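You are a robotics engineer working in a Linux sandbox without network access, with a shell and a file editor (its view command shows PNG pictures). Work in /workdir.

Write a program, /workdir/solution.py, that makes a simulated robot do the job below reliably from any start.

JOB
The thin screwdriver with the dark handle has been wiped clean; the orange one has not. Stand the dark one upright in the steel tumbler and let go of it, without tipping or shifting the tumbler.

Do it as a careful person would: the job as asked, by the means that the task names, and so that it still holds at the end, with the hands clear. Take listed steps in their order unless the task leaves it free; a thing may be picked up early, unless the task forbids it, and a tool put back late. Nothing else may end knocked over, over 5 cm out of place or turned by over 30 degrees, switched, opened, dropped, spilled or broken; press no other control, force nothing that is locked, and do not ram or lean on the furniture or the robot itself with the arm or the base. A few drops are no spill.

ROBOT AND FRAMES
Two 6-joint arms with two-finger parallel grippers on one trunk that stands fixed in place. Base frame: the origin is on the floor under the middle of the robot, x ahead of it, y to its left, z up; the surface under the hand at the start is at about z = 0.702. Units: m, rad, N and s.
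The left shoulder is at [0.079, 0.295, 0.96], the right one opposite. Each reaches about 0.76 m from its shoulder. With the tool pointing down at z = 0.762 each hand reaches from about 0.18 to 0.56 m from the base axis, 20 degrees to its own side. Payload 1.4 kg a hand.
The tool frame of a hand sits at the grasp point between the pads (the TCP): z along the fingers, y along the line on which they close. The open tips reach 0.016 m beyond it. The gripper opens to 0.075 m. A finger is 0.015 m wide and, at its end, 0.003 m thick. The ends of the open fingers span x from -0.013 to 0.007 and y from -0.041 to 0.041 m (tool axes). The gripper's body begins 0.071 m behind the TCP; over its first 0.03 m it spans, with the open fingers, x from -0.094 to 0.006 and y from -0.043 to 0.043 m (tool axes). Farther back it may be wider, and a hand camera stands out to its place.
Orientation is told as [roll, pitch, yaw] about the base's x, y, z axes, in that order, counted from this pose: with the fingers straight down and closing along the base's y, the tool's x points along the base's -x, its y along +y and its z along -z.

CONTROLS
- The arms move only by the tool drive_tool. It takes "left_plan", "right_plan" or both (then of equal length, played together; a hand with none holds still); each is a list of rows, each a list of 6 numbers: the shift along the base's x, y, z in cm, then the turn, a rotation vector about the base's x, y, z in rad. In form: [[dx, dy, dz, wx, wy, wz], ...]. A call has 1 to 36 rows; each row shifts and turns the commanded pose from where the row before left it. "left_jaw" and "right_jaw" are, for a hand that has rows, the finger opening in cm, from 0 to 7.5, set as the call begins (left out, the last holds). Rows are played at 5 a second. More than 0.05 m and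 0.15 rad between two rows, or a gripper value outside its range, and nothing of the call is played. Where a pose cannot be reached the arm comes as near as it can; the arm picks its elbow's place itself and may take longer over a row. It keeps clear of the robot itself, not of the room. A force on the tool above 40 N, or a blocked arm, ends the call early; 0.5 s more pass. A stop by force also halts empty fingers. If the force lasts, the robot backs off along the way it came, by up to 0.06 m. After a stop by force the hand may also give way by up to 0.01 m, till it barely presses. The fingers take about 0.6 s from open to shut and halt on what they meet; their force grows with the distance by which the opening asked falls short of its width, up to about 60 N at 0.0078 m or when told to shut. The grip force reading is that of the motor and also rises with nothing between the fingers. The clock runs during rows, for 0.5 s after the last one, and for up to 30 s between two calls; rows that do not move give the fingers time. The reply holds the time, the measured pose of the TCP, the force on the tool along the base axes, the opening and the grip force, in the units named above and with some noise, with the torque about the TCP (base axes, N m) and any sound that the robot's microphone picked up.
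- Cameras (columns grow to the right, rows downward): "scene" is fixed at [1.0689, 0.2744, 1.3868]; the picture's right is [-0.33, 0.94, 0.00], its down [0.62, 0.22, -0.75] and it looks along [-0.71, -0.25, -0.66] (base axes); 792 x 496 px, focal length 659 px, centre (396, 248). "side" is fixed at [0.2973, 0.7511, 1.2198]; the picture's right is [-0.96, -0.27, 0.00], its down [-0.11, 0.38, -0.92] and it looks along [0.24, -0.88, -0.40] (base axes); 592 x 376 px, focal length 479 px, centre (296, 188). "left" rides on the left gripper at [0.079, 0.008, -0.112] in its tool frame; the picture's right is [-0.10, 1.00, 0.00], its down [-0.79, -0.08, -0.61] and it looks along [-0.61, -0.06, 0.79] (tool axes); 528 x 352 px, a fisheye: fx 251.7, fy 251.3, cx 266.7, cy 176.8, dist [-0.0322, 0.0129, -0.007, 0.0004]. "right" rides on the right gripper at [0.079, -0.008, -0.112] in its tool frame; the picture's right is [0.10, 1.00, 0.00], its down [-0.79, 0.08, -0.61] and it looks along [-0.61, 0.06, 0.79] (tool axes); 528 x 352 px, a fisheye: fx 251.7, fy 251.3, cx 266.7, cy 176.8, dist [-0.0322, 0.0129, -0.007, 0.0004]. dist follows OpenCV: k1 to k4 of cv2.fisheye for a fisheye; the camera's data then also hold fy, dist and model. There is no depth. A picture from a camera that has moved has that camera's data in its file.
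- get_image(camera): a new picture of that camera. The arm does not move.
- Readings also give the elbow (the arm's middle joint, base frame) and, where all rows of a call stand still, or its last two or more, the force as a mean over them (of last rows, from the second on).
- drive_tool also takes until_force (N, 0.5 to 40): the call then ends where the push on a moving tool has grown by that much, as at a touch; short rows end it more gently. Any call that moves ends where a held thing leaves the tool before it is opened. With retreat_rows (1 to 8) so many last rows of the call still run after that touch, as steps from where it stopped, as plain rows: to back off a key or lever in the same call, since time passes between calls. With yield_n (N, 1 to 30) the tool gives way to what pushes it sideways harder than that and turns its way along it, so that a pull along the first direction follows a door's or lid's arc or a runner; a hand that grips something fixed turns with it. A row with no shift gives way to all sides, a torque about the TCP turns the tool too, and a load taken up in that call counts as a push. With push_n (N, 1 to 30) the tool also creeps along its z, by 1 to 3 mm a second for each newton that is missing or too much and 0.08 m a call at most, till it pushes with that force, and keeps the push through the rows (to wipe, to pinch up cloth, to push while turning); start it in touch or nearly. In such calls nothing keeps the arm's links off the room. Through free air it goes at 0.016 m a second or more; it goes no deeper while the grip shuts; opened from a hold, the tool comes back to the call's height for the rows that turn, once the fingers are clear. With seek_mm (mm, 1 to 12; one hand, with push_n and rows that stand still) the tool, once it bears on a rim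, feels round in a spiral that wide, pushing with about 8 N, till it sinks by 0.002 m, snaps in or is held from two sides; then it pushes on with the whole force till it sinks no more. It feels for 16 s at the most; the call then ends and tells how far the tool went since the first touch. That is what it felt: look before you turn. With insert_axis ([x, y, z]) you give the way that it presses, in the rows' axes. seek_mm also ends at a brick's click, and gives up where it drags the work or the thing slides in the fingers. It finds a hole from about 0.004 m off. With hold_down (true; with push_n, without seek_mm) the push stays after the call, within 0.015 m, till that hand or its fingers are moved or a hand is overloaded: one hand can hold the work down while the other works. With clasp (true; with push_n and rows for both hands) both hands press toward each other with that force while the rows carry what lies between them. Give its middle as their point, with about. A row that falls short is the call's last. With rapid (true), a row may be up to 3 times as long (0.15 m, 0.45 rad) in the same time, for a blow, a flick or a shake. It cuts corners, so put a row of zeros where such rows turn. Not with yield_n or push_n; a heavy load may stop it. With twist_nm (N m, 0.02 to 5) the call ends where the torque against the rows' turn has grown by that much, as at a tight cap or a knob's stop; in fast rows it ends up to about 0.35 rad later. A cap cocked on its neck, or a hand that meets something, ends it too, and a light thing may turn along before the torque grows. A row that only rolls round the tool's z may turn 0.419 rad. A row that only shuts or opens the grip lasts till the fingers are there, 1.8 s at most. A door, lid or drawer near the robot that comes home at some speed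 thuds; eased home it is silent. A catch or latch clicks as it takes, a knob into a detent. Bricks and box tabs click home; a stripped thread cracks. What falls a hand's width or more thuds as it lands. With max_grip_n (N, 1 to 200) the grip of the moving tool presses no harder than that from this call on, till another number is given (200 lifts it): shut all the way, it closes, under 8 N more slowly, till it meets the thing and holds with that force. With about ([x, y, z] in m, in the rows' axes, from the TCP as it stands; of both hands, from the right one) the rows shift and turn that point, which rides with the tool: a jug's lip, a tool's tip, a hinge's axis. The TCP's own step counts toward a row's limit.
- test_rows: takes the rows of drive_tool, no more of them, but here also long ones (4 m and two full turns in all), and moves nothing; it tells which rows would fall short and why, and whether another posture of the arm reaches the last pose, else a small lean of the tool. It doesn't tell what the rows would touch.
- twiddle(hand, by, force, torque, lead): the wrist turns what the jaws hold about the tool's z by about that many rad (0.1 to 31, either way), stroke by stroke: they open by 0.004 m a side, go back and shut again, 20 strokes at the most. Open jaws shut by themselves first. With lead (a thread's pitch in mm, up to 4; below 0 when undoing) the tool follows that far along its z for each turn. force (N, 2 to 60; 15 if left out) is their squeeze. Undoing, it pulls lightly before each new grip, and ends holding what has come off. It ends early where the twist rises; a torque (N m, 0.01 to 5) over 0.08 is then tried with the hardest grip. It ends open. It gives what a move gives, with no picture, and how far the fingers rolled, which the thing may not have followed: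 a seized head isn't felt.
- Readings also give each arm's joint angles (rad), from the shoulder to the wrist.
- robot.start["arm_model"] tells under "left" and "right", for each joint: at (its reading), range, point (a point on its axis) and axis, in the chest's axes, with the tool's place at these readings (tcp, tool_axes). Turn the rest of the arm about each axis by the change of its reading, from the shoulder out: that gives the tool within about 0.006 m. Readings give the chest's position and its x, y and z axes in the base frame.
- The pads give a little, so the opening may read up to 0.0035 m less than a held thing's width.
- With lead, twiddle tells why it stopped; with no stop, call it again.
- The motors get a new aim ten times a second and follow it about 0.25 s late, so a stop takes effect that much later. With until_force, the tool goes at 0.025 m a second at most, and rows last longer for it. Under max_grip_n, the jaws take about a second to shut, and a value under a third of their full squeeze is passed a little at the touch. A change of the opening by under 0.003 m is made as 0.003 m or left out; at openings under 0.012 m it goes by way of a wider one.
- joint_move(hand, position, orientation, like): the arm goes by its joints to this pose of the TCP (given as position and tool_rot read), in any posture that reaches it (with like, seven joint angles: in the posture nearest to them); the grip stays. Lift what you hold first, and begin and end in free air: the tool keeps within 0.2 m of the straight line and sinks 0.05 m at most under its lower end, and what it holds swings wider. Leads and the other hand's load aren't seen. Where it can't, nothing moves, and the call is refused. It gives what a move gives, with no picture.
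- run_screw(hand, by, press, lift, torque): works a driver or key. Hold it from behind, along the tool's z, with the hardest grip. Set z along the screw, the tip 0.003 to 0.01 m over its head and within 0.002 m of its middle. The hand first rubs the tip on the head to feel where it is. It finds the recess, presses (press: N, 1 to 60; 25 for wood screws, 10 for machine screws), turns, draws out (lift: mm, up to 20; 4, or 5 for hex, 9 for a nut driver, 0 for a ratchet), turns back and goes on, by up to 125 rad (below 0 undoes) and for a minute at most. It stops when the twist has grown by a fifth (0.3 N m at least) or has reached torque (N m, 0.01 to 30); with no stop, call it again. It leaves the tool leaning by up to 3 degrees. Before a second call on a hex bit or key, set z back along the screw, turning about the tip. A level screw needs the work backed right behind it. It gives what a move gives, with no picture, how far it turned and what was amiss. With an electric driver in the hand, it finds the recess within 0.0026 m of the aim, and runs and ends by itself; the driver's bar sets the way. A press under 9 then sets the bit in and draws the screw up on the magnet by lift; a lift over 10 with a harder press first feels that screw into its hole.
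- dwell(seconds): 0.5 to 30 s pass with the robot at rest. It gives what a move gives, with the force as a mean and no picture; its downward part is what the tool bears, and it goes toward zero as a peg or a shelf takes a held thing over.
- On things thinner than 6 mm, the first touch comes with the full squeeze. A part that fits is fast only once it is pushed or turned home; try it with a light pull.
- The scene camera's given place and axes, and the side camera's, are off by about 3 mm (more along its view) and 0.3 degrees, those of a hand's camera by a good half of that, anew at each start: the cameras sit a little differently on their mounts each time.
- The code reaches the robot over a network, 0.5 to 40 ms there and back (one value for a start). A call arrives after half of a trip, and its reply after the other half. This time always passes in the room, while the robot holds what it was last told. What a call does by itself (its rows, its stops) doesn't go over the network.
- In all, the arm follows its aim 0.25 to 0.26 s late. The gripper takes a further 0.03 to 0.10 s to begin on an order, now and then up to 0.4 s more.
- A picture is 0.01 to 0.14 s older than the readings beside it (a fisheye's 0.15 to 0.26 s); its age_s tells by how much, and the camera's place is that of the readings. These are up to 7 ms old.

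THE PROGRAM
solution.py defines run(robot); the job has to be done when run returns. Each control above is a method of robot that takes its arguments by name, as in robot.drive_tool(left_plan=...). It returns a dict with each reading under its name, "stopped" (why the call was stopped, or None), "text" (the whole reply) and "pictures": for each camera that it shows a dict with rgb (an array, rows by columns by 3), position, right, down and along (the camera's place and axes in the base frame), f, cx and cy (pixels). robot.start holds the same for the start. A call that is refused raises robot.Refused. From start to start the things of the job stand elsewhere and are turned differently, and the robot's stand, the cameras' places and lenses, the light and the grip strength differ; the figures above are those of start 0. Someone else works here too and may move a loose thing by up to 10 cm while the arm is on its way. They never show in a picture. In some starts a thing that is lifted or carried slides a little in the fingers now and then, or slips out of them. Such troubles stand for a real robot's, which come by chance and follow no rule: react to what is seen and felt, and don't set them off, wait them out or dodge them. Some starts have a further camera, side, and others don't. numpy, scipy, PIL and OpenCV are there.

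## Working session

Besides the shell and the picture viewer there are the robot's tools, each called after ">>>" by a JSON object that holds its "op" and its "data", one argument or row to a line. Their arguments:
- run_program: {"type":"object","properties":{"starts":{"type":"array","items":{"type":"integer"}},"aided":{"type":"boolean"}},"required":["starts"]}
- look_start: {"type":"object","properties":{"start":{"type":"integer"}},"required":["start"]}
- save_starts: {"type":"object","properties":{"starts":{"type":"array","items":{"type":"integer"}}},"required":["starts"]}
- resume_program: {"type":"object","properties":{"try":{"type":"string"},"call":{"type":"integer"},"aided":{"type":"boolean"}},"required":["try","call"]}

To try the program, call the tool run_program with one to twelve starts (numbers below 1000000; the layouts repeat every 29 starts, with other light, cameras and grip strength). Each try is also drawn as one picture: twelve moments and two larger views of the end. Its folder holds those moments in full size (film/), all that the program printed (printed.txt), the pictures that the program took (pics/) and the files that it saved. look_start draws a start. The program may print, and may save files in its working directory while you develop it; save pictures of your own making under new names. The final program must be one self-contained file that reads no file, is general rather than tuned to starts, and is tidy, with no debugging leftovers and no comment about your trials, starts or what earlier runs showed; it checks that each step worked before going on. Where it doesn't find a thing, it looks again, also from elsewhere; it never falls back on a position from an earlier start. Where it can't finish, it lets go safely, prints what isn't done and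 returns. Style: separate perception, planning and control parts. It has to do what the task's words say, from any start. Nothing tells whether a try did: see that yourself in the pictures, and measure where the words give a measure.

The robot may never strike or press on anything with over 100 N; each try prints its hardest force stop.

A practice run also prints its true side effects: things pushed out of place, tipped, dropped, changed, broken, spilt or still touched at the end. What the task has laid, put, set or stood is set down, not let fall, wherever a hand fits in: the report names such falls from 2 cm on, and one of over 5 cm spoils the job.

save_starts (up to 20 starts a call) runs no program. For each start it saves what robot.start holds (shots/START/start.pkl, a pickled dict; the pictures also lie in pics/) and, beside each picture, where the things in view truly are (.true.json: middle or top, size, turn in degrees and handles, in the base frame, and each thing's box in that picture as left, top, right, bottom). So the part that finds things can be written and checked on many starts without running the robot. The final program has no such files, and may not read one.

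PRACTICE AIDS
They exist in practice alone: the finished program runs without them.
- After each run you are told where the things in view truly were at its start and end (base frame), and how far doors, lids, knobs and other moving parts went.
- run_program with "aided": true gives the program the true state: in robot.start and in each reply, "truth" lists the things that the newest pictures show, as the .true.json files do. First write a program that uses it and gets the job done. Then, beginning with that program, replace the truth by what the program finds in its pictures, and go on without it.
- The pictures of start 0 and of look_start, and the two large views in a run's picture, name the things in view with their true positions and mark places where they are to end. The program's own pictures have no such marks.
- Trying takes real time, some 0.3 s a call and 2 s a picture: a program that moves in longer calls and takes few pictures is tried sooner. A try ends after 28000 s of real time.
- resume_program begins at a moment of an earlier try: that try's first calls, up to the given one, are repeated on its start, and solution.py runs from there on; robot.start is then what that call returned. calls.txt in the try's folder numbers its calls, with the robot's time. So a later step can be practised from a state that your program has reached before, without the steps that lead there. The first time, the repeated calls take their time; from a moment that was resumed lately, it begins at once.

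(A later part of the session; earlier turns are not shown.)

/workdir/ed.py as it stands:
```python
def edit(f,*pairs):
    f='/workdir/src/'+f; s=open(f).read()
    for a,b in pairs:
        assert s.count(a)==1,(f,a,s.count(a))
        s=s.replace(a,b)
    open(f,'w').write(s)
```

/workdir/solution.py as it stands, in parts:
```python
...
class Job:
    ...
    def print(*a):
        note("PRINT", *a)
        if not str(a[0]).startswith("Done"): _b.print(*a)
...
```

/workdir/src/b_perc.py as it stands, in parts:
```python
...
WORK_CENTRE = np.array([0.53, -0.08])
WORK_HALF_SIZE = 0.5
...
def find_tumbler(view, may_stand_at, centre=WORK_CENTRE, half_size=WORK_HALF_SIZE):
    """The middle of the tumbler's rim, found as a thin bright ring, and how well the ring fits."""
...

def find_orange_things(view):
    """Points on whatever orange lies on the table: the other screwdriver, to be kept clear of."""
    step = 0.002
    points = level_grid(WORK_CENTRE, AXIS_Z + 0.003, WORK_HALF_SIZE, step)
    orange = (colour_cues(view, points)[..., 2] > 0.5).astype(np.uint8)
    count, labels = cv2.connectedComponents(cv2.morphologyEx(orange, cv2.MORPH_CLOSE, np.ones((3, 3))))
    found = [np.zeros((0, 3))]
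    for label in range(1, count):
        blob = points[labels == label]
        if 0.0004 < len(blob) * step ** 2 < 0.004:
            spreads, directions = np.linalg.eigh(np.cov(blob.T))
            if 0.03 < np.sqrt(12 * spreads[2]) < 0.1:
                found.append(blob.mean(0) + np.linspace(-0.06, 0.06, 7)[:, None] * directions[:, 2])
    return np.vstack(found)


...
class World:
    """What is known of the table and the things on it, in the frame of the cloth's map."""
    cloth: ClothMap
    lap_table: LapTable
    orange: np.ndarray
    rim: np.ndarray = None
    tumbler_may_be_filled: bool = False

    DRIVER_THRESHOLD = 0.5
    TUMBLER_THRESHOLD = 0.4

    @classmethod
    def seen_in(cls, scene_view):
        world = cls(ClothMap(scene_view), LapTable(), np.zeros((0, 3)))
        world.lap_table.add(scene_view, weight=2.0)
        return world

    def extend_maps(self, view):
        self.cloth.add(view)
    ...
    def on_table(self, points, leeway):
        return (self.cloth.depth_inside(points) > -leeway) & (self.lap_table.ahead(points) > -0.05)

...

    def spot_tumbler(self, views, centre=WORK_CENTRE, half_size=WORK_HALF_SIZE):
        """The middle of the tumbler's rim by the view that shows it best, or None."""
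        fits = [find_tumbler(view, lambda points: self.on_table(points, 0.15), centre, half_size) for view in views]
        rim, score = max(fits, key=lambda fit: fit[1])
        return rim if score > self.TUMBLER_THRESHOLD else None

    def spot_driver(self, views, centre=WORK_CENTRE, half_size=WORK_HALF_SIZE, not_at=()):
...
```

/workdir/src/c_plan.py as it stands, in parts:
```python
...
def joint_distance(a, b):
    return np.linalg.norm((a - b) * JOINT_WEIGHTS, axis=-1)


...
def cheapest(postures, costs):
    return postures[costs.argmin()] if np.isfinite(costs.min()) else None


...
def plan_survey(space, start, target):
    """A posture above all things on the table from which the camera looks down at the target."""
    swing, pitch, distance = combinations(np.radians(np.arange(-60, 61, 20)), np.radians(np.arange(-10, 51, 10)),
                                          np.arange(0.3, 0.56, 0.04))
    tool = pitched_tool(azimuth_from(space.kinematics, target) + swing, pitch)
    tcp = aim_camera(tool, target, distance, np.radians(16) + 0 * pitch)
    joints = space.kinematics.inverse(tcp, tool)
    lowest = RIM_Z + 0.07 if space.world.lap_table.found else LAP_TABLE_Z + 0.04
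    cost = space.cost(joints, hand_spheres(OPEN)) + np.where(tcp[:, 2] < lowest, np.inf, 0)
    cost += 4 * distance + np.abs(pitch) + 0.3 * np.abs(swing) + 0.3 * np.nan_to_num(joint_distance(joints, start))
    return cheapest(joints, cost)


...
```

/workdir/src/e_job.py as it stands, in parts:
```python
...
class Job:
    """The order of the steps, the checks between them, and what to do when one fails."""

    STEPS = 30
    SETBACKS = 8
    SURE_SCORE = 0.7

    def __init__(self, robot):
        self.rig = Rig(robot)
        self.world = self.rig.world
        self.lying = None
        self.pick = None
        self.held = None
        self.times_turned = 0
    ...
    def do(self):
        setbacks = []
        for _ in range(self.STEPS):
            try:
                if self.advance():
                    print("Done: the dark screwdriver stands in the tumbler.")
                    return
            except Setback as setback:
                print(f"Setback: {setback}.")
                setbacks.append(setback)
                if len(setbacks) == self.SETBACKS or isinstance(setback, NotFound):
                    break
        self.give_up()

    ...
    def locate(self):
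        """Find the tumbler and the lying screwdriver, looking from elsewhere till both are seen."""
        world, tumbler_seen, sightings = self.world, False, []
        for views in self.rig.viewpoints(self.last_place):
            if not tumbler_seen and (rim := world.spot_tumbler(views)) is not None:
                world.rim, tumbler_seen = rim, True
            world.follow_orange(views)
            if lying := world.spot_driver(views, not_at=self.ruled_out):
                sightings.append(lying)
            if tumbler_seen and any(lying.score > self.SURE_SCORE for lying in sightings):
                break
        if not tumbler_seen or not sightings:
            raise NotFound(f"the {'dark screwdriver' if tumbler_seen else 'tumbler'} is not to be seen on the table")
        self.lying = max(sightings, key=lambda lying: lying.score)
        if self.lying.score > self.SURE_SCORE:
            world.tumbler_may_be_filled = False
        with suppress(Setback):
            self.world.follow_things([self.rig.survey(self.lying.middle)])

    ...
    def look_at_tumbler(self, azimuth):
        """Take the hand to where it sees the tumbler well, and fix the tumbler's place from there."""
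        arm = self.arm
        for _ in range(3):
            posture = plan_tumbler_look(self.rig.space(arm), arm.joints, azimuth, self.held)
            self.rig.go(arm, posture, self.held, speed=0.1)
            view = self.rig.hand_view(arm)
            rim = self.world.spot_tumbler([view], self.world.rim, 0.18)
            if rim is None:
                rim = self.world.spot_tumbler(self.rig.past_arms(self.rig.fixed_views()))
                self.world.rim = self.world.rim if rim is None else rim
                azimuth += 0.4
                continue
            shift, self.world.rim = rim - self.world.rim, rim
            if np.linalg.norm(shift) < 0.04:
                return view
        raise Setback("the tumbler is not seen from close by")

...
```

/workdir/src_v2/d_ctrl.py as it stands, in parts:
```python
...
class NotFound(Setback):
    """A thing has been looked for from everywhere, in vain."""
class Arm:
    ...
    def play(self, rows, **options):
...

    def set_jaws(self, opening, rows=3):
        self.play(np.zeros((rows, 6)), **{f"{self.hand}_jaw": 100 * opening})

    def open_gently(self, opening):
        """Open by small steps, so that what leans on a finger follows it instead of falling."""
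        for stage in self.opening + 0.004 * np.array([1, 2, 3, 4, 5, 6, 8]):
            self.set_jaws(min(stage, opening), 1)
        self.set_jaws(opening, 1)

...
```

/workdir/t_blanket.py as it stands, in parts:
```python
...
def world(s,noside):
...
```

```bash
cd /workdir; sed -n '68,80p' runs/016_start4004/calls.txt | cut -c1-150; grep -n "1.83\|1.82" runs/016_start4017/calls.txt | cut -c1-150; cat exp_rel.py | head -40
```

```text
68 116.3 s drive_tool
69 117.0 s drive_tool
70 117.9 s drive_tool
71 118.8 s drive_tool
72 120.2 s drive_tool
73 123.3 s drive_tool
74 124.0 s drive_tool
75 127.4 s drive_tool
76 128.1 s drive_tool
77 129.4 s drive_tool
78 129.4 s get_image
79 137.1 s drive_tool
80 137.8 s drive_tool
import numpy as np
def run(robot):
    def show(tag,r):
        d={x['name']:x for x in r['truth']}; s=d['thin screwdriver']; t=d['steel tumbler']
        print(tag, np.round(np.array(r['right_position'])*1000,1), r['right_force'], s['centre'],s['yaw'],s['tilt'],s['foot_top_z'],t['centre'])
    Z=[0]*6
    d=-np.array([np.cos(0.43),np.sin(0.43),0])
    r=robot.drive_tool(right_plan=[[0,0,UPP,0,0,0],Z])
    r=robot.drive_tool(right_plan=[[*(d*SH/3),0,0,0]]*3+[Z]); show('side',r)
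    r=robot.drive_tool(right_plan=[Z]*3,right_jaw=4); show('open',r)
    r=robot.dwell(seconds=30); show('wait',r)
```

```bash
cd /workdir && cat > exp_rel.py <<'E'
import numpy as np
def run(robot):
    h='right' if robot.start['right_grip_width']<0.02 else 'left'
    st={'r':robot.start}; Z=[0]*6; out=[]
    def show(tag,r):
        d={x['name']:x for x in r['truth']}; s=d['thin screwdriver']; t=d['steel tumbler']
        o=np.round(1000*(np.array(s['centre'])-t['centre'])).astype(int)
        line='%s z%.1f w%.1f g%.0f o%s y%.0f'%(tag,1000*r[h+'_position'][2],1000*r[h+'_grip_width'],r[h+'_gripper_force'],o.tolist(),s['yaw'])
        out.append(line)
    def go(rows,tag=None,**k):
        if 'jaw' in k: k[h+'_jaw']=k.pop('jaw')
        r=st['r']=robot.drive_tool(**{h+'_plan':rows},**k)
        if tag: show(tag,r)
        return r
    def unload():
        low=st['r'][h+'_position'][2]
        for _ in range(10):
            if go([[0,0,.25,0,0,0],Z])[h+'_position'][2]>low+.0007: break
        show('unl',st['r'])
    def opening():
        w=st['r'][h+'_grip_width']
        for i in (1,2,3,4,6): go([Z],'op%d'%i if i in(1,6) else None,jaw=100*(w+.004*i))
    show('in',robot.start)
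    variant(go,unload,opening,Z)
    print(' | '.join(out))
E
cat exp_rel.py - > solution.py <<'E'
def variant(go,unload,opening,Z):
    for f in (20,6,2,1): go([Z]*2,'f%d'%f,jaw=0,max_grip_n=f)
    opening()
E
```

```text
(no output)
```

>>> {"op": "resume_program", "data": {
  "try": "016_start4004",
  "call": 60,
  "aided": true
}}

```text
start 4004: the program ran to its end; ended at 117 s after 9 calls; force stops 0; side effects: none; picture: runs/017_start4004/film.png
truly, at the start (base frame, m): thin screwdriver middle [0.322, -0.133, 0.709], turned 99.0 degrees; steel tumbler middle [0.64, -0.023, 0.752], turned 166.0 degrees; short screwdriver middle [0.463, -0.018, 0.711], turned -135.0 degrees
truly, at the end (base frame, m): thin screwdriver middle [0.631, -0.044, 0.779], turned 64.0 degrees; steel tumbler middle [0.64, -0.023, 0.752], turned 166.0 degrees; short screwdriver middle [0.463, -0.018, 0.711], turned -135.0 degrees; studded bracket middle [0.796, -0.358, 0.956], turned -132.0 degrees; striped rag middle [0.947, -0.213, 0.954], its own corners [[1.053, -0.06, 0.942], [0.804, -0.255, 0.942], [0.932, -0.36, 0.942], [1.081, -0.24, 0.942]], 61% lying open; large screwdriver middle [0.747, -0.372, 0.955], turned 51.0 degrees; studded bracket middle [0.854, -0.374, 0.956], turned -116.0 degrees; screw packet middle [0.815, -0.419, 0.947]; studded bracket middle [0.905, -0.398, 0.956], turned 54.0 degrees; screwdriver shaft middle [0.867, -0.412, 0.974], turned -152.0 degrees
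in z842.6 w14.3 g51 o[4, -18, 28] y93 | f20 z842.6 w14.6 g22 o[4, -18, 28] y93 | f6 z842.7 w15.1 g8 o[4, -18, 28] y93 | f2 z842.7 w15.2 g6 o[5, -19, 28] y93 | f1 z842.4 w15.2 g5 o[5, -19, 28] y93 | op1 z842.8 w19.2 g0 o[-9, -21, 27] y64 | op6 z842.7 w39.2 g0 o[-9, -21, 27] y64
```

>>> {"op": "resume_program", "data": {
  "try": "016_start4017",
  "call": 161,
  "aided": true
}}

```text
start 4017: the program ran to its end; ended at 273 s after 9 calls; force stops 0; side effects: none; picture: runs/018_start4017/film.png
truly, at the start (base frame, m): thin screwdriver middle [0.411, -0.27, 0.709], turned -164.0 degrees; steel tumbler middle [0.606, -0.06, 0.752], turned -10.0 degrees; short screwdriver middle [0.428, -0.053, 0.711], turned -135.0 degrees; large screwdriver middle [0.711, -0.407, 0.955], turned 51.0 degrees
truly, at the end (base frame, m): thin screwdriver middle [0.61, -0.084, 0.778], turned 61.0 degrees; steel tumbler middle [0.606, -0.06, 0.752], turned -10.0 degrees; short screwdriver middle [0.428, -0.053, 0.711], turned -135.0 degrees; studded bracket middle [0.761, -0.393, 0.956], turned -132.0 degrees; striped rag middle [0.912, -0.248, 0.954], its own corners [[1.017, -0.095, 0.942], [0.769, -0.29, 0.942], [0.897, -0.395, 0.942], [1.045, -0.275, 0.942]], 61% lying open; large screwdriver middle [0.711, -0.407, 0.955], turned 51.0 degrees; screwdriver handle middle [0.877, -0.352, 0.953], turned 25.0 degrees; studded bracket middle [0.819, -0.409, 0.956], turned -116.0 degrees; screw packet middle [0.779, -0.454, 0.947]; studded bracket middle [0.869, -0.433, 0.956], turned 54.0 degrees; leaflet middle [0.762, -0.491, 0.942], its own corners [[0.836, -0.477, 0.942], [0.699, -0.447, 0.942], [0.687, -0.506, 0.942], [0.824, -0.535, 0.942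]], 100% lying open; screwdriver shaft middle [0.831, -0.448, 0.974], turned -152.0 degrees
in z839.3 w14.3 g50 o[10, -20, 28] y80 | f20 z839.2 w14.7 g21 o[10, -20, 28] y80 | f6 z839.2 w15.0 g7 o[10, -20, 28] y80 | f2 z839.2 w15.0 g6 o[10, -20, 28] y80 | f1 z839.6 w15.0 g5 o[10, -20, 28] y81 | op1 z838.4 w19.2 g0 o[4, -24, 26] y61 | op6 z836.0 w39.2 g0 o[4, -24, 26] y61
```

```bash
cd /workdir && cat exp_rel.py - > solution.py <<'E'
def variant(go,unload,opening,Z):
    unload()
    for f in (6,1): go([Z]*2,'f%d'%f,jaw=0,max_grip_n=f)
    opening()
E
```

```text
(no output)
```

>>> {"op": "resume_program", "data": {
  "try": "016_start4004",
  "call": 60,
  "aided": true
}}

```text
start 4004: the program ran to its end; ended at 120 s after 10 calls; force stops 0; side effects: none; picture: runs/019_start4004/film.png
truly, at the start (base frame, m): thin screwdriver middle [0.322, -0.133, 0.709], turned 99.0 degrees; steel tumbler middle [0.64, -0.023, 0.752], turned 166.0 degrees; short screwdriver middle [0.463, -0.018, 0.711], turned -135.0 degrees
truly, at the end (base frame, m): thin screwdriver middle [0.633, -0.045, 0.778], turned 69.0 degrees; steel tumbler middle [0.64, -0.023, 0.752], turned 166.0 degrees; short screwdriver middle [0.463, -0.018, 0.711], turned -135.0 degrees; studded bracket middle [0.796, -0.358, 0.956], turned -132.0 degrees; striped rag middle [0.947, -0.213, 0.954], its own corners [[1.053, -0.06, 0.942], [0.804, -0.255, 0.942], [0.932, -0.36, 0.942], [1.081, -0.24, 0.942]], 61% lying open; large screwdriver middle [0.747, -0.372, 0.955], turned 51.0 degrees; studded bracket middle [0.854, -0.374, 0.956], turned -116.0 degrees; screw packet middle [0.815, -0.419, 0.947]; studded bracket middle [0.905, -0.398, 0.956], turned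 54.0 degrees; screwdriver shaft middle [0.867, -0.412, 0.974], turned -152.0 degrees
in z842.6 w14.3 g51 o[4, -18, 28] y93 | unl z843.5 w14.3 g50 o[4, -19, 28] y95 | f6 z843.4 w15.0 g8 o[4, -19, 28] y95 | f1 z843.7 w15.2 g5 o[3, -19, 28] y98 | op1 z842.8 w19.2 g0 o[-7, -22, 26] y69 | op6 z843.5 w39.2 g0 o[-7, -22, 26] y69
```

>>> {"op": "resume_program", "data": {
  "try": "016_start4017",
  "call": 161,
  "aided": true
}}

```text
start 4017: the program ran to its end; ended at 274 s after 11 calls; force stops 0; side effects: none; picture: runs/020_start4017/film.png
truly, at the start (base frame, m): thin screwdriver middle [0.411, -0.27, 0.709], turned -164.0 degrees; steel tumbler middle [0.606, -0.06, 0.752], turned -10.0 degrees; short screwdriver middle [0.428, -0.053, 0.711], turned -135.0 degrees; large screwdriver middle [0.711, -0.407, 0.955], turned 51.0 degrees
truly, at the end (base frame, m): thin screwdriver middle [0.601, -0.082, 0.778], turned 59.0 degrees; steel tumbler middle [0.606, -0.06, 0.752], turned -10.0 degrees; short screwdriver middle [0.428, -0.053, 0.711], turned -135.0 degrees; studded bracket middle [0.761, -0.393, 0.956], turned -132.0 degrees; striped rag middle [0.912, -0.248, 0.954], its own corners [[1.017, -0.095, 0.942], [0.769, -0.29, 0.942], [0.897, -0.395, 0.942], [1.045, -0.275, 0.942]], 61% lying open; large screwdriver middle [0.711, -0.407, 0.955], turned 51.0 degrees; screwdriver handle middle [0.877, -0.352, 0.953], turned 25.0 degrees; screw packet middle [0.779, -0.454, 0.947]; leaflet middle [0.762, -0.491, 0.942], its own corners [[0.836, -0.477, 0.942], [0.699, -0.447, 0.942], [0.687, -0.506, 0.942], [0.824, -0.535, 0.942]], 100% lying open
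in z839.3 w14.3 g50 o[10, -20, 28] y80 | unl z840.3 w14.3 g50 o[7, -21, 28] y87 | f6 z840.2 w15.0 g9 o[7, -21, 28] y87 | f1 z840.4 w15.0 g5 o[7, -21, 28] y87 | op1 z840.1 w19.2 g0 o[-5, -22, 26] y59 | op6 z840.6 w39.2 g0 o[-5, -22, 26] y59
```

```bash
cd /workdir && cat exp_rel.py - > solution.py <<'E'
def variant(go,unload,opening,Z):
    opening()
E
```

```text
(no output)
```

>>> {"op": "resume_program", "data": {
  "try": "016_start4004",
  "call": 60,
  "aided": true
}}

```text
start 4004: the program ran to its end; ended at 114 s after 5 calls; force stops 0; side effects: none; picture: runs/021_start4004/film.png
truly, at the start (base frame, m): thin screwdriver middle [0.322, -0.133, 0.709], turned 99.0 degrees; steel tumbler middle [0.64, -0.023, 0.752], turned 166.0 degrees; short screwdriver middle [0.463, -0.018, 0.711], turned -135.0 degrees
truly, at the end (base frame, m): thin screwdriver middle [0.629, -0.044, 0.778], turned 65.0 degrees; steel tumbler middle [0.64, -0.023, 0.752], turned 166.0 degrees; short screwdriver middle [0.463, -0.018, 0.711], turned -135.0 degrees; studded bracket middle [0.796, -0.358, 0.956], turned -132.0 degrees; striped rag middle [0.947, -0.213, 0.954], its own corners [[1.053, -0.06, 0.942], [0.804, -0.255, 0.942], [0.932, -0.36, 0.942], [1.081, -0.24, 0.942]], 61% lying open; large screwdriver middle [0.747, -0.372, 0.955], turned 51.0 degrees; studded bracket middle [0.854, -0.374, 0.956], turned -116.0 degrees; screw packet middle [0.815, -0.419, 0.947]; studded bracket middle [0.905, -0.398, 0.956], turned 54.0 degrees; screwdriver shaft middle [0.867, -0.412, 0.974], turned -152.0 degrees
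in z842.6 w14.3 g51 o[4, -18, 28] y93 | op1 z842.6 w18.3 g0 o[-11, -21, 26] y65 | op6 z842.7 w38.3 g0 o[-11, -21, 26] y65
```

>>> {"op": "resume_program", "data": {
  "try": "016_start4017",
  "call": 161,
  "aided": true
}}

```text
start 4017: the program ran to its end; ended at 269 s after 5 calls; force stops 0; side effects: none; picture: runs/022_start4017/film.png
truly, at the start (base frame, m): thin screwdriver middle [0.411, -0.27, 0.709], turned -164.0 degrees; steel tumbler middle [0.606, -0.06, 0.752], turned -10.0 degrees; short screwdriver middle [0.428, -0.053, 0.711], turned -135.0 degrees; large screwdriver middle [0.711, -0.407, 0.955], turned 51.0 degrees
truly, at the end (base frame, m): thin screwdriver middle [0.607, -0.069, 0.771], turned 54.0 degrees; steel tumbler middle [0.606, -0.06, 0.752], turned -10.0 degrees; short screwdriver middle [0.428, -0.053, 0.711], turned -135.0 degrees; studded bracket middle [0.761, -0.393, 0.956], turned -132.0 degrees; striped rag middle [0.912, -0.248, 0.954], its own corners [[1.017, -0.095, 0.942], [0.769, -0.29, 0.942], [0.897, -0.395, 0.942], [1.045, -0.275, 0.942]], 61% lying open; large screwdriver middle [0.711, -0.407, 0.955], turned 51.0 degrees; screwdriver handle middle [0.877, -0.352, 0.953], turned 25.0 degrees; screw packet middle [0.779, -0.454, 0.947]; leaflet middle [0.762, -0.491, 0.942], its own corners [[0.836, -0.477, 0.942], [0.699, -0.447, 0.942], [0.687, -0.506, 0.942], [0.824, -0.535, 0.942]], 100% lying open
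in z839.3 w14.3 g50 o[10, -20, 28] y80 | op1 z838.5 w18.2 g0 o[1, -9, 19] y54 | op6 z836.3 w38.1 g0 o[1, -9, 19] y54
```

```bash
cd /workdir && python - <<'E'
from ed import edit
edit('d_ctrl.py',
('''    def set_jaws(self, opening, rows=3):
        self.play(np.zeros((rows, 6)), **{f"{self.hand}_jaw": 100 * opening})
''','''    def set_jaws(self, opening, rows=3, force=200):
        self.play(np.zeros((rows, 6)), max_grip_n=force, **{f"{self.hand}_jaw": 100 * opening})
'''),
('''        """Open by small steps, so that what leans on a finger follows it instead of falling."""
        for stage in self.opening + 0.004 * np.array([1, 2, 3, 4, 5, 6, 8]):
            self.set_jaws(min(stage, opening), 1)
''','''        """Ease the grip and open by small steps, so that what leans on a finger follows it without a jolt."""
        for force in (6, 1):
            self.set_jaws(0, 2, force)
        for stage in self.opening + 0.004 * np.array([1, 2, 3, 4, 5, 6, 8]):
            self.set_jaws(min(stage, opening), 1, force=1)
'''))
edit('b_perc.py',
('''    def spot_tumbler(self, views, centre=WORK_CENTRE, half_size=WORK_HALF_SIZE):
        """The middle of the tumbler's rim by the view that shows it best, or None."""
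        fits = [find_tumbler(view, lambda points: self.on_table(points, 0.15), centre, half_size) for view in views]
        rim, score = max(fits, key=lambda fit: fit[1])
        return rim if score > self.TUMBLER_THRESHOLD else None
''','''    def sight_tumbler(self, views, centre=WORK_CENTRE, half_size=WORK_HALF_SIZE):
        return [find_tumbler(view, lambda points: self.on_table(points, 0.15), centre, half_size) for view in views]

    def spot_tumbler(self, views, centre=WORK_CENTRE, half_size=WORK_HALF_SIZE):
        return agreed_rim(self.sight_tumbler(views, centre, half_size))
'''),
("    TUMBLER_THRESHOLD = 0.4\n",""),
('''def find_orange_things(view):''','''def agreed_rim(sightings):
    """The rim's middle by one clear sighting, or by the best of several weaker ones that agree; or None."""
    for rim, _ in sorted(sightings, key=lambda sighting: -sighting[1]):
        if sum(max(score - 0.24, 0) for other, score in sightings if np.linalg.norm(other - rim) < 0.02) > 0.16:
            return rim
    return None


def find_orange_things(view):'''))
edit('c_plan.py',
('''    cost += 4 * distance + np.abs(pitch) + 0.3 * np.abs(swing) + 0.3 * np.nan_to_num(joint_distance(joints, start))
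    return cheapest(joints, cost)
''','''    cost += 4 * np.abs(distance - 0.4) + 1.5 * np.abs(pitch) + 0.3 * np.abs(swing)
    return cheapest(joints, cost + 0.3 * np.nan_to_num(joint_distance(joints, start)))
'''),
("np.radians(16) + 0 * pitch","np.full_like(pitch, np.radians(20))"))
edit('e_job.py',
('''        world, tumbler_seen, sightings = self.world, False, []
''','''        world, rim, rims, sightings = self.world, None, [], []
'''),
('''            if not tumbler_seen and (rim := world.spot_tumbler(views)) is not None:
                world.rim, tumbler_seen = rim, True
''','''            if rim is None:
                rims += world.sight_tumbler(views)
                rim = agreed_rim(rims)
                world.rim = world.rim if rim is None else rim
'''),
("if tumbler_seen and any(","if rim is not None and any("),
('''        if not tumbler_seen or not sightings:
            raise NotFound(f"the {'dark screwdriver' if tumbler_seen else 'tumbler'} is not to be seen on the table")
''','''        if rim is None or not sightings:
            raise NotFound(f"the {'tumbler' if rim is None else 'dark screwdriver'} is not to be seen on the table")
'''),
('''                setbacks.append(setback)
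                if len(setbacks) == self.SETBACKS or isinstance(setback, NotFound):
''','''                setbacks.append(str(setback))
                stuck = setbacks[-4:] == [str(setback)] * 4
                if stuck or len(setbacks) == self.SETBACKS or isinstance(setback, NotFound):
'''),
("    STEPS = 30\n    SETBACKS = 8\n","    STEPS = 40\n    SETBACKS = 12\n"))
E
echo 'MODES = ["lost"]; DEV["noside"] = True' > m2.py; sh dev.sh; awk 'length>120{print FILENAME": "FNR}' src/*.py; python -c "print([(s,s%29) for s in range(5000,5012)])"
```

```text
[(5000, 12), (5001, 13), (5002, 14), (5003, 15), (5004, 16), (5005, 17), (5006, 18), (5007, 19), (5008, 20), (5009, 21), (5010, 22), (5011, 23)]
```

>>> {"op": "run_program", "data": {
  "starts": [5000,5001,5002,5003,5004,5005,5006,5007,5008,5009,5010,5011]
}}

```text
start 5000: the program ran to its end; ended at 208 s after 145 calls; force stops 0; side effects: none; picture: runs/023_start5000/film.png
truly, at the start (base frame, m): thin screwdriver middle [0.43, -0.166, 0.709], turned 27.0 degrees; steel tumbler middle [0.597, -0.103, 0.752], turned 38.0 degrees; short screwdriver middle [0.497, 0.016, 0.711], turned -135.0 degrees; large screwdriver middle [0.711, -0.407, 0.955], turned 51.0 degrees
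truly, at the end (base frame, m): thin screwdriver middle [0.572, -0.109, 0.779], turned 9.0 degrees; steel tumbler middle [0.597, -0.103, 0.752], turned 38.0 degrees; large screwdriver middle [0.711, -0.407, 0.955], turned 51.0 degrees; folded quilt middle [0.23, -0.794, 0.797], its own corners [[-0.085, -0.76, 0.789], [-0.084, -0.763, 0.805], [0.261, -1.109, 0.801], [0.261, -1.109, 0.789]], 50% lying open; folded bedspread middle [0.229, -0.792, 0.769], turned -135.0 degrees

start 5001: the program ran to its end; ended at 138 s after 84 calls; force stops 0; side effects: none; picture: runs/023_start5001/film.png
truly, at the start (base frame, m): thin screwdriver middle [0.437, -0.217, 0.709], turned -164.0 degrees; steel tumbler middle [0.723, -0.057, 0.752], turned 0.0 degrees; short screwdriver middle [0.559, 0.007, 0.711], turned -135.0 degrees
truly, at the end (base frame, m): thin screwdriver middle [0.716, -0.078, 0.778], turned 51.0 degrees; steel tumbler middle [0.723, -0.057, 0.752], turned 0.0 degrees; folded quilt middle [0.301, -0.794, 0.797], its own corners [[-0.014, -0.76, 0.789], [-0.013, -0.763, 0.805], [0.331, -1.109, 0.801], [0.331, -1.109, 0.789]], 50% lying open; folded bedspread middle [0.299, -0.792, 0.769], turned -135.0 degrees; folded blanket middle [0.296, -0.777, 0.728], turned -135.0 degrees

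start 5002: the program ran to its end; ended at 206 s after 145 calls; force stops 0; side effects: none; picture: runs/023_start5002/film.png
truly, at the start (base frame, m): thin screwdriver middle [0.511, 0.068, 0.709], turned -175.0 degrees; steel tumbler middle [0.723, 0.038, 0.752], turned 117.0 degrees; short screwdriver middle [0.617, 0.207, 0.711], turned -135.0 degrees
truly, at the end (base frame, m): thin screwdriver middle [0.704, 0.053, 0.778], turned -6.0 degrees; steel tumbler middle [0.723, 0.038, 0.752], turned 117.0 degrees; folded quilt middle [0.195, -0.759, 0.797], its own corners [[-0.12, -0.725, 0.789], [-0.119, -0.727, 0.805], [0.225, -1.074, 0.801], [0.225, -1.074, 0.789]], 50% lying open; large screwdriver middle [0.676, -0.372, 0.955], turned 51.0 degrees; folded bedspread middle [0.193, -0.756, 0.769], turned -135.0 degrees

start 5003: the program ran to its end; ended at 136 s after 85 calls; force stops 0; side effects: none; picture: runs/023_start5003/film.png
truly, at the start (base frame, m): thin screwdriver middle [0.411, -0.27, 0.709], turned -164.0 degrees; steel tumbler middle [0.606, -0.06, 0.752], turned -10.0 degrees; short screwdriver middle [0.428, -0.053, 0.711], turned -135.0 degrees; large screwdriver middle [0.711, -0.407, 0.955], turned 51.0 degrees
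truly, at the end (base frame, m): thin screwdriver middle [0.605, -0.067, 0.77], turned 70.0 degrees; steel tumbler middle [0.606, -0.06, 0.752], turned -10.0 degrees; large screwdriver middle [0.711, -0.407, 0.955], turned 51.0 degrees; folded quilt middle [0.23, -0.794, 0.797], its own corners [[-0.085, -0.76, 0.789], [-0.084, -0.763, 0.805], [0.261, -1.109, 0.801], [0.261, -1.109, 0.789]], 50% lying open; folded bedspread middle [0.229, -0.792, 0.769], turned -135.0 degrees

start 5004: the program ran to its end; ended at 137 s after 85 calls; force stops 0; side effects: none; picture: runs/023_start5004/film.png
truly, at the start (base frame, m): thin screwdriver middle [0.411, -0.018, 0.709], turned -88.0 degrees; steel tumbler middle [0.753, 0.074, 0.752], turned 104.0 degrees; short screwdriver middle [0.608, 0.127, 0.711], turned -135.0 degrees
truly, at the end (base frame, m): thin screwdriver middle [0.731, 0.066, 0.778], turned 14.0 degrees; steel tumbler middle [0.753, 0.074, 0.752], turned 104.0 degrees; folded quilt middle [0.23, -0.794, 0.797], its own corners [[-0.085, -0.76, 0.789], [-0.084, -0.763, 0.805], [0.261, -1.109, 0.801], [0.261, -1.109, 0.789]], 50% lying open; large screwdriver middle [0.711, -0.407, 0.955], turned 51.0 degrees; folded bedspread middle [0.229, -0.792, 0.769], turned -135.0 degrees; folded blanket middle [0.226, -0.777, 0.728], turned -135.0 degrees

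start 5005: the program ran to its end; ended at 146 s after 87 calls; force stops 0; side effects: none; picture: runs/023_start5005/film.png
truly, at the start (base frame, m): thin screwdriver middle [0.51, -0.208, 0.709], turned -62.0 degrees; steel tumbler middle [0.571, -0.124, 0.752], turned -68.0 degrees; short screwdriver middle [0.558, 0.077, 0.711], turned -135.0 degrees; large screwdriver middle [0.747, -0.372, 0.955], turned 51.0 degrees
truly, at the end (base frame, m): thin screwdriver middle [0.566, -0.149, 0.78], turned 80.0 degrees; steel tumbler middle [0.571, -0.124, 0.752], turned -68.0 degrees; folded quilt middle [0.265, -0.759, 0.797], its own corners [[-0.05, -0.725, 0.789], [-0.048, -0.727, 0.805], [0.296, -1.074, 0.801], [0.296, -1.074, 0.789]], 50% lying open; folded bedspread middle [0.264, -0.756, 0.769], turned -135.0 degrees; folded blanket middle [0.261, -0.742, 0.728], turned -135.0 degrees

start 5006: the program ran to its end; ended at 135 s after 86 calls; force stops 0; side effects: none; picture: runs/023_start5006/film.png
truly, at the start (base frame, m): thin screwdriver middle [0.292, -0.167, 0.709], turned -177.0 degrees; steel tumbler middle [0.549, -0.114, 0.752], turned -120.0 degrees; short screwdriver middle [0.493, 0.012, 0.711], turned -135.0 degrees; large screwdriver middle [0.747, -0.372, 0.955], turned 51.0 degrees
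truly, at the end (base frame, m): thin screwdriver middle [0.532, -0.096, 0.779], turned -38.0 degrees; steel tumbler middle [0.549, -0.114, 0.752], turned -120.0 degrees; folded quilt middle [0.266, -0.759, 0.797], its own corners [[-0.049, -0.725, 0.789], [-0.048, -0.727, 0.805], [0.296, -1.074, 0.801], [0.296, -1.074, 0.789]], 50% lying open; folded bedspread middle [0.264, -0.756, 0.769], turned -135.0 degrees

start 5007: the program ran to its end; ended at 151 s after 93 calls; force stops 0; side effects: none; picture: runs/023_start5007/film.png
truly, at the start (base frame, m): thin screwdriver middle [0.515, -0.104, 0.709], turned -101.0 degrees; steel tumbler middle [0.744, -0.031, 0.752], turned 8.0 degrees
truly, at the end (base frame, m): thin screwdriver middle [0.72, -0.035, 0.779], turned 6.0 degrees; steel tumbler middle [0.744, -0.031, 0.752], turned 8.0 degrees; folded quilt middle [0.301, -0.794, 0.797], its own corners [[-0.014, -0.76, 0.789], [-0.013, -0.763, 0.805], [0.332, -1.109, 0.801], [0.331, -1.109, 0.789]], 50% lying open; folded bedspread middle [0.299, -0.792, 0.769], turned -135.0 degrees; folded blanket middle [0.296, -0.777, 0.728], turned -135.0 degrees

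start 5008: the program ran to its end; ended at 210 s after 145 calls; force stops 0; side effects: none; picture: runs/023_start5008/film.png
truly, at the start (base frame, m): thin screwdriver middle [0.435, -0.197, 0.709], turned 108.0 degrees; steel tumbler middle [0.647, 0.04, 0.752], turned -68.0 degrees; short screwdriver middle [0.518, 0.038, 0.711], turned -135.0 degrees
truly, at the end (base frame, m): thin screwdriver middle [0.645, 0.015, 0.78], turned 83.0 degrees; steel tumbler middle [0.647, 0.04, 0.752], turned -68.0 degrees; large screwdriver middle [0.711, -0.407, 0.955], turned 51.0 degrees; folded quilt middle [0.23, -0.794, 0.797], its own corners [[-0.085, -0.76, 0.789], [-0.083, -0.763, 0.805], [0.261, -1.109, 0.801], [0.261, -1.109, 0.789]], 50% lying open; folded bedspread middle [0.229, -0.792, 0.769], turned -135.0 degrees

start 5009: the program ran to its end; ended at 145 s after 90 calls; force stops 0; side effects: none; picture: runs/023_start5009/film.png
truly, at the start (base frame, m): thin screwdriver middle [0.495, -0.056, 0.709], turned 95.0 degrees; steel tumbler middle [0.734, 0.081, 0.752], turned 154.0 degrees; short screwdriver middle [0.552, 0.238, 0.711], turned -135.0 degrees
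truly, at the end (base frame, m): thin screwdriver middle [0.713, 0.092, 0.779], turned -9.0 degrees; steel tumbler middle [0.734, 0.081, 0.752], turned 154.0 degrees; folded quilt middle [0.265, -0.688, 0.797], its own corners [[-0.05, -0.654, 0.789], [-0.048, -0.657, 0.805], [0.296, -1.003, 0.801], [0.296, -1.003, 0.789]], 50% lying open; folded bedspread middle [0.264, -0.686, 0.769], turned -135.0 degrees; folded blanket middle [0.261, -0.671, 0.728], turned -135.0 degrees

start 5010: the program ran to its end; ended at 144 s after 90 calls; force stops 0; side effects: none; picture: runs/023_start5010/film.png
truly, at the start (base frame, m): thin screwdriver middle [0.417, -0.082, 0.709], turned 114.0 degrees; steel tumbler middle [0.605, -0.168, 0.752], turned -53.0 degrees; short screwdriver middle [0.503, 0.022, 0.711], turned -135.0 degrees; large screwdriver middle [0.711, -0.407, 0.955], turned 51.0 degrees
truly, at the end (base frame, m): thin screwdriver middle [0.585, -0.155, 0.779], turned -27.0 degrees; steel tumbler middle [0.605, -0.168, 0.752], turned -53.0 degrees; large screwdriver middle [0.711, -0.407, 0.955], turned 51.0 degrees; folded quilt middle [0.23, -0.794, 0.797], its own corners [[-0.085, -0.76, 0.789], [-0.084, -0.763, 0.805], [0.261, -1.109, 0.801], [0.261, -1.109, 0.789]], 50% lying open; folded bedspread middle [0.229, -0.792, 0.769], turned -135.0 degrees; folded blanket middle [0.226, -0.777, 0.728], turned -135.0 degrees

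start 5011: the program ran to its end; ended at 202 s after 143 calls; force stops 0; side effects: none; picture: runs/023_start5011/film.png
truly, at the start (base frame, m): thin screwdriver middle [0.669, -0.095, 0.709], turned 49.0 degrees; steel tumbler middle [0.75, 0.082, 0.752], turned -172.0 degrees
truly, at the end (base frame, m): thin screwdriver middle [0.728, 0.074, 0.778], turned 21.0 degrees; steel tumbler middle [0.75, 0.082, 0.752], turned -172.0 degrees; folded quilt middle [0.301, -0.723, 0.797], its own corners [[-0.014, -0.69, 0.789], [-0.013, -0.692, 0.805], [0.332, -1.038, 0.801], [0.331, -1.039, 0.789]], 50% lying open; folded bedspread middle [0.299, -0.721, 0.769], turned -135.0 degrees; folded blanket middle [0.296, -0.706, 0.728], turned -135.0 degrees
```

```bash
cd /workdir && ls && wc -l src/*.py
```

```text
brief.py
build.sh
c_flat.py
cache
closeups.py
common.py
dev.sh
devwrap.py
ed.py
edge_dev.py
exp_rel.py
hover.py
inhand.py
inj.py
kin.py
lib.py
m1.py
m2.py
mont.py
moves.py
o1.txt
o2.txt
pics
reg.py
rows.py
runs
runstat.py
shots
show.py
solution.py
src
src_v1
src_v2
start0
states.py
states2.py
summ.py
t_blanket.py
t_cache.py
t_close.py
t_creep.py
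t_held.py
t_perc.py
t_plan.py
t_reg.py
t_reg2.py
t_rim.py
t_room.py
t_slide.py
t_stand.py
t_start.py
t_tight.py
tlog.py
v_depth.py
v_fin.py
v_fit.py
v_fix.py
v_replay.py
v_rim.py
v_states.py
view
   74 src/a_head.py
  624 src/b_perc.py
  454 src/c_plan.py
  196 src/d_ctrl.py
  340 src/e_job.py
 1688 total
```

```bash
cd /workdir && python runstat.py '023_*' 2>&1 | tail -30
```

```text
start5000 | picks r0T,l20 | touch 0.7,0.8,-0.5,1.3 | held -2/20,0/20,2/20 | rose 2.5 | rim 0.46:20.8 0.45:25.9 | True in
start5001 | picks r10 | touch 1.9,0.9 | held 0/21,0/21,0/21 | rose 0.2 | rim 0.35:23.5 0.43:24.8 | True in
start5002 | picks l-20T,r20 | touch 1.6,1.3,1.,-0.6 | held 0/21,-2/21,-3/21 | rose 0.8 | rim 0.35:24.5 0.39:26.6 | True in
start5003 | picks r10 | touch 7.1,-0.2 | held 0/20,-2/20,0/18 | rose 0.2 | rim 0.46:23.0 0.50:26.6 | True in
start5004 | picks l25 | touch 2.3,1.1 | held 0/24,2/23,-2/23 | rose 1.4 | rim 0.51:20.3 0.46:23.6 | True in
start5005 | picks r25 | touch 1.3,0.2 | held 0/20,0/19,2/18 | rose 1.2 | rim 0.45:21.9 0.45:28.6 | True in
start5006 | picks r10 | touch 0.9,-7.7 | held 0/25,0/26,0/26 | rose 2.1 | rim 0.35:23.5 0.41:27.1 | True in
start5007 | picks l20 | touch 5.,-0.1 | held 0/24,0/22,0/23 | rose 0.9 | rim 0.48:19.6 0.44:24.1 | True in
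start5008 | picks r0T,r25 | touch -0.4,-0.5,0.6,1.1 | held 0/21,0/20,0/21 | rose 0.5 | rim 0.40:20.0 0.50:26.2 | True in
start5009 | picks r10 | touch 5.3,1. | held 0/20,-3/19,2/19 | rose 1.4 | rim 0.26:24.5 0.41:27.0 | True in
start5010 | picks r15 | touch 1.8,-0. | held -2/19,-3/20,4/16,1/18 | rose 1.3 | rim 0.35:23.9 0.34:27.0 | True in
start5011 | picks r30T,l20 | touch 3.1,3.5,3.,1.6 | held 0/21,0/21,0/21 | rose 1.3 | rim 0.36:21.5 0.44:24.0 | True in
```

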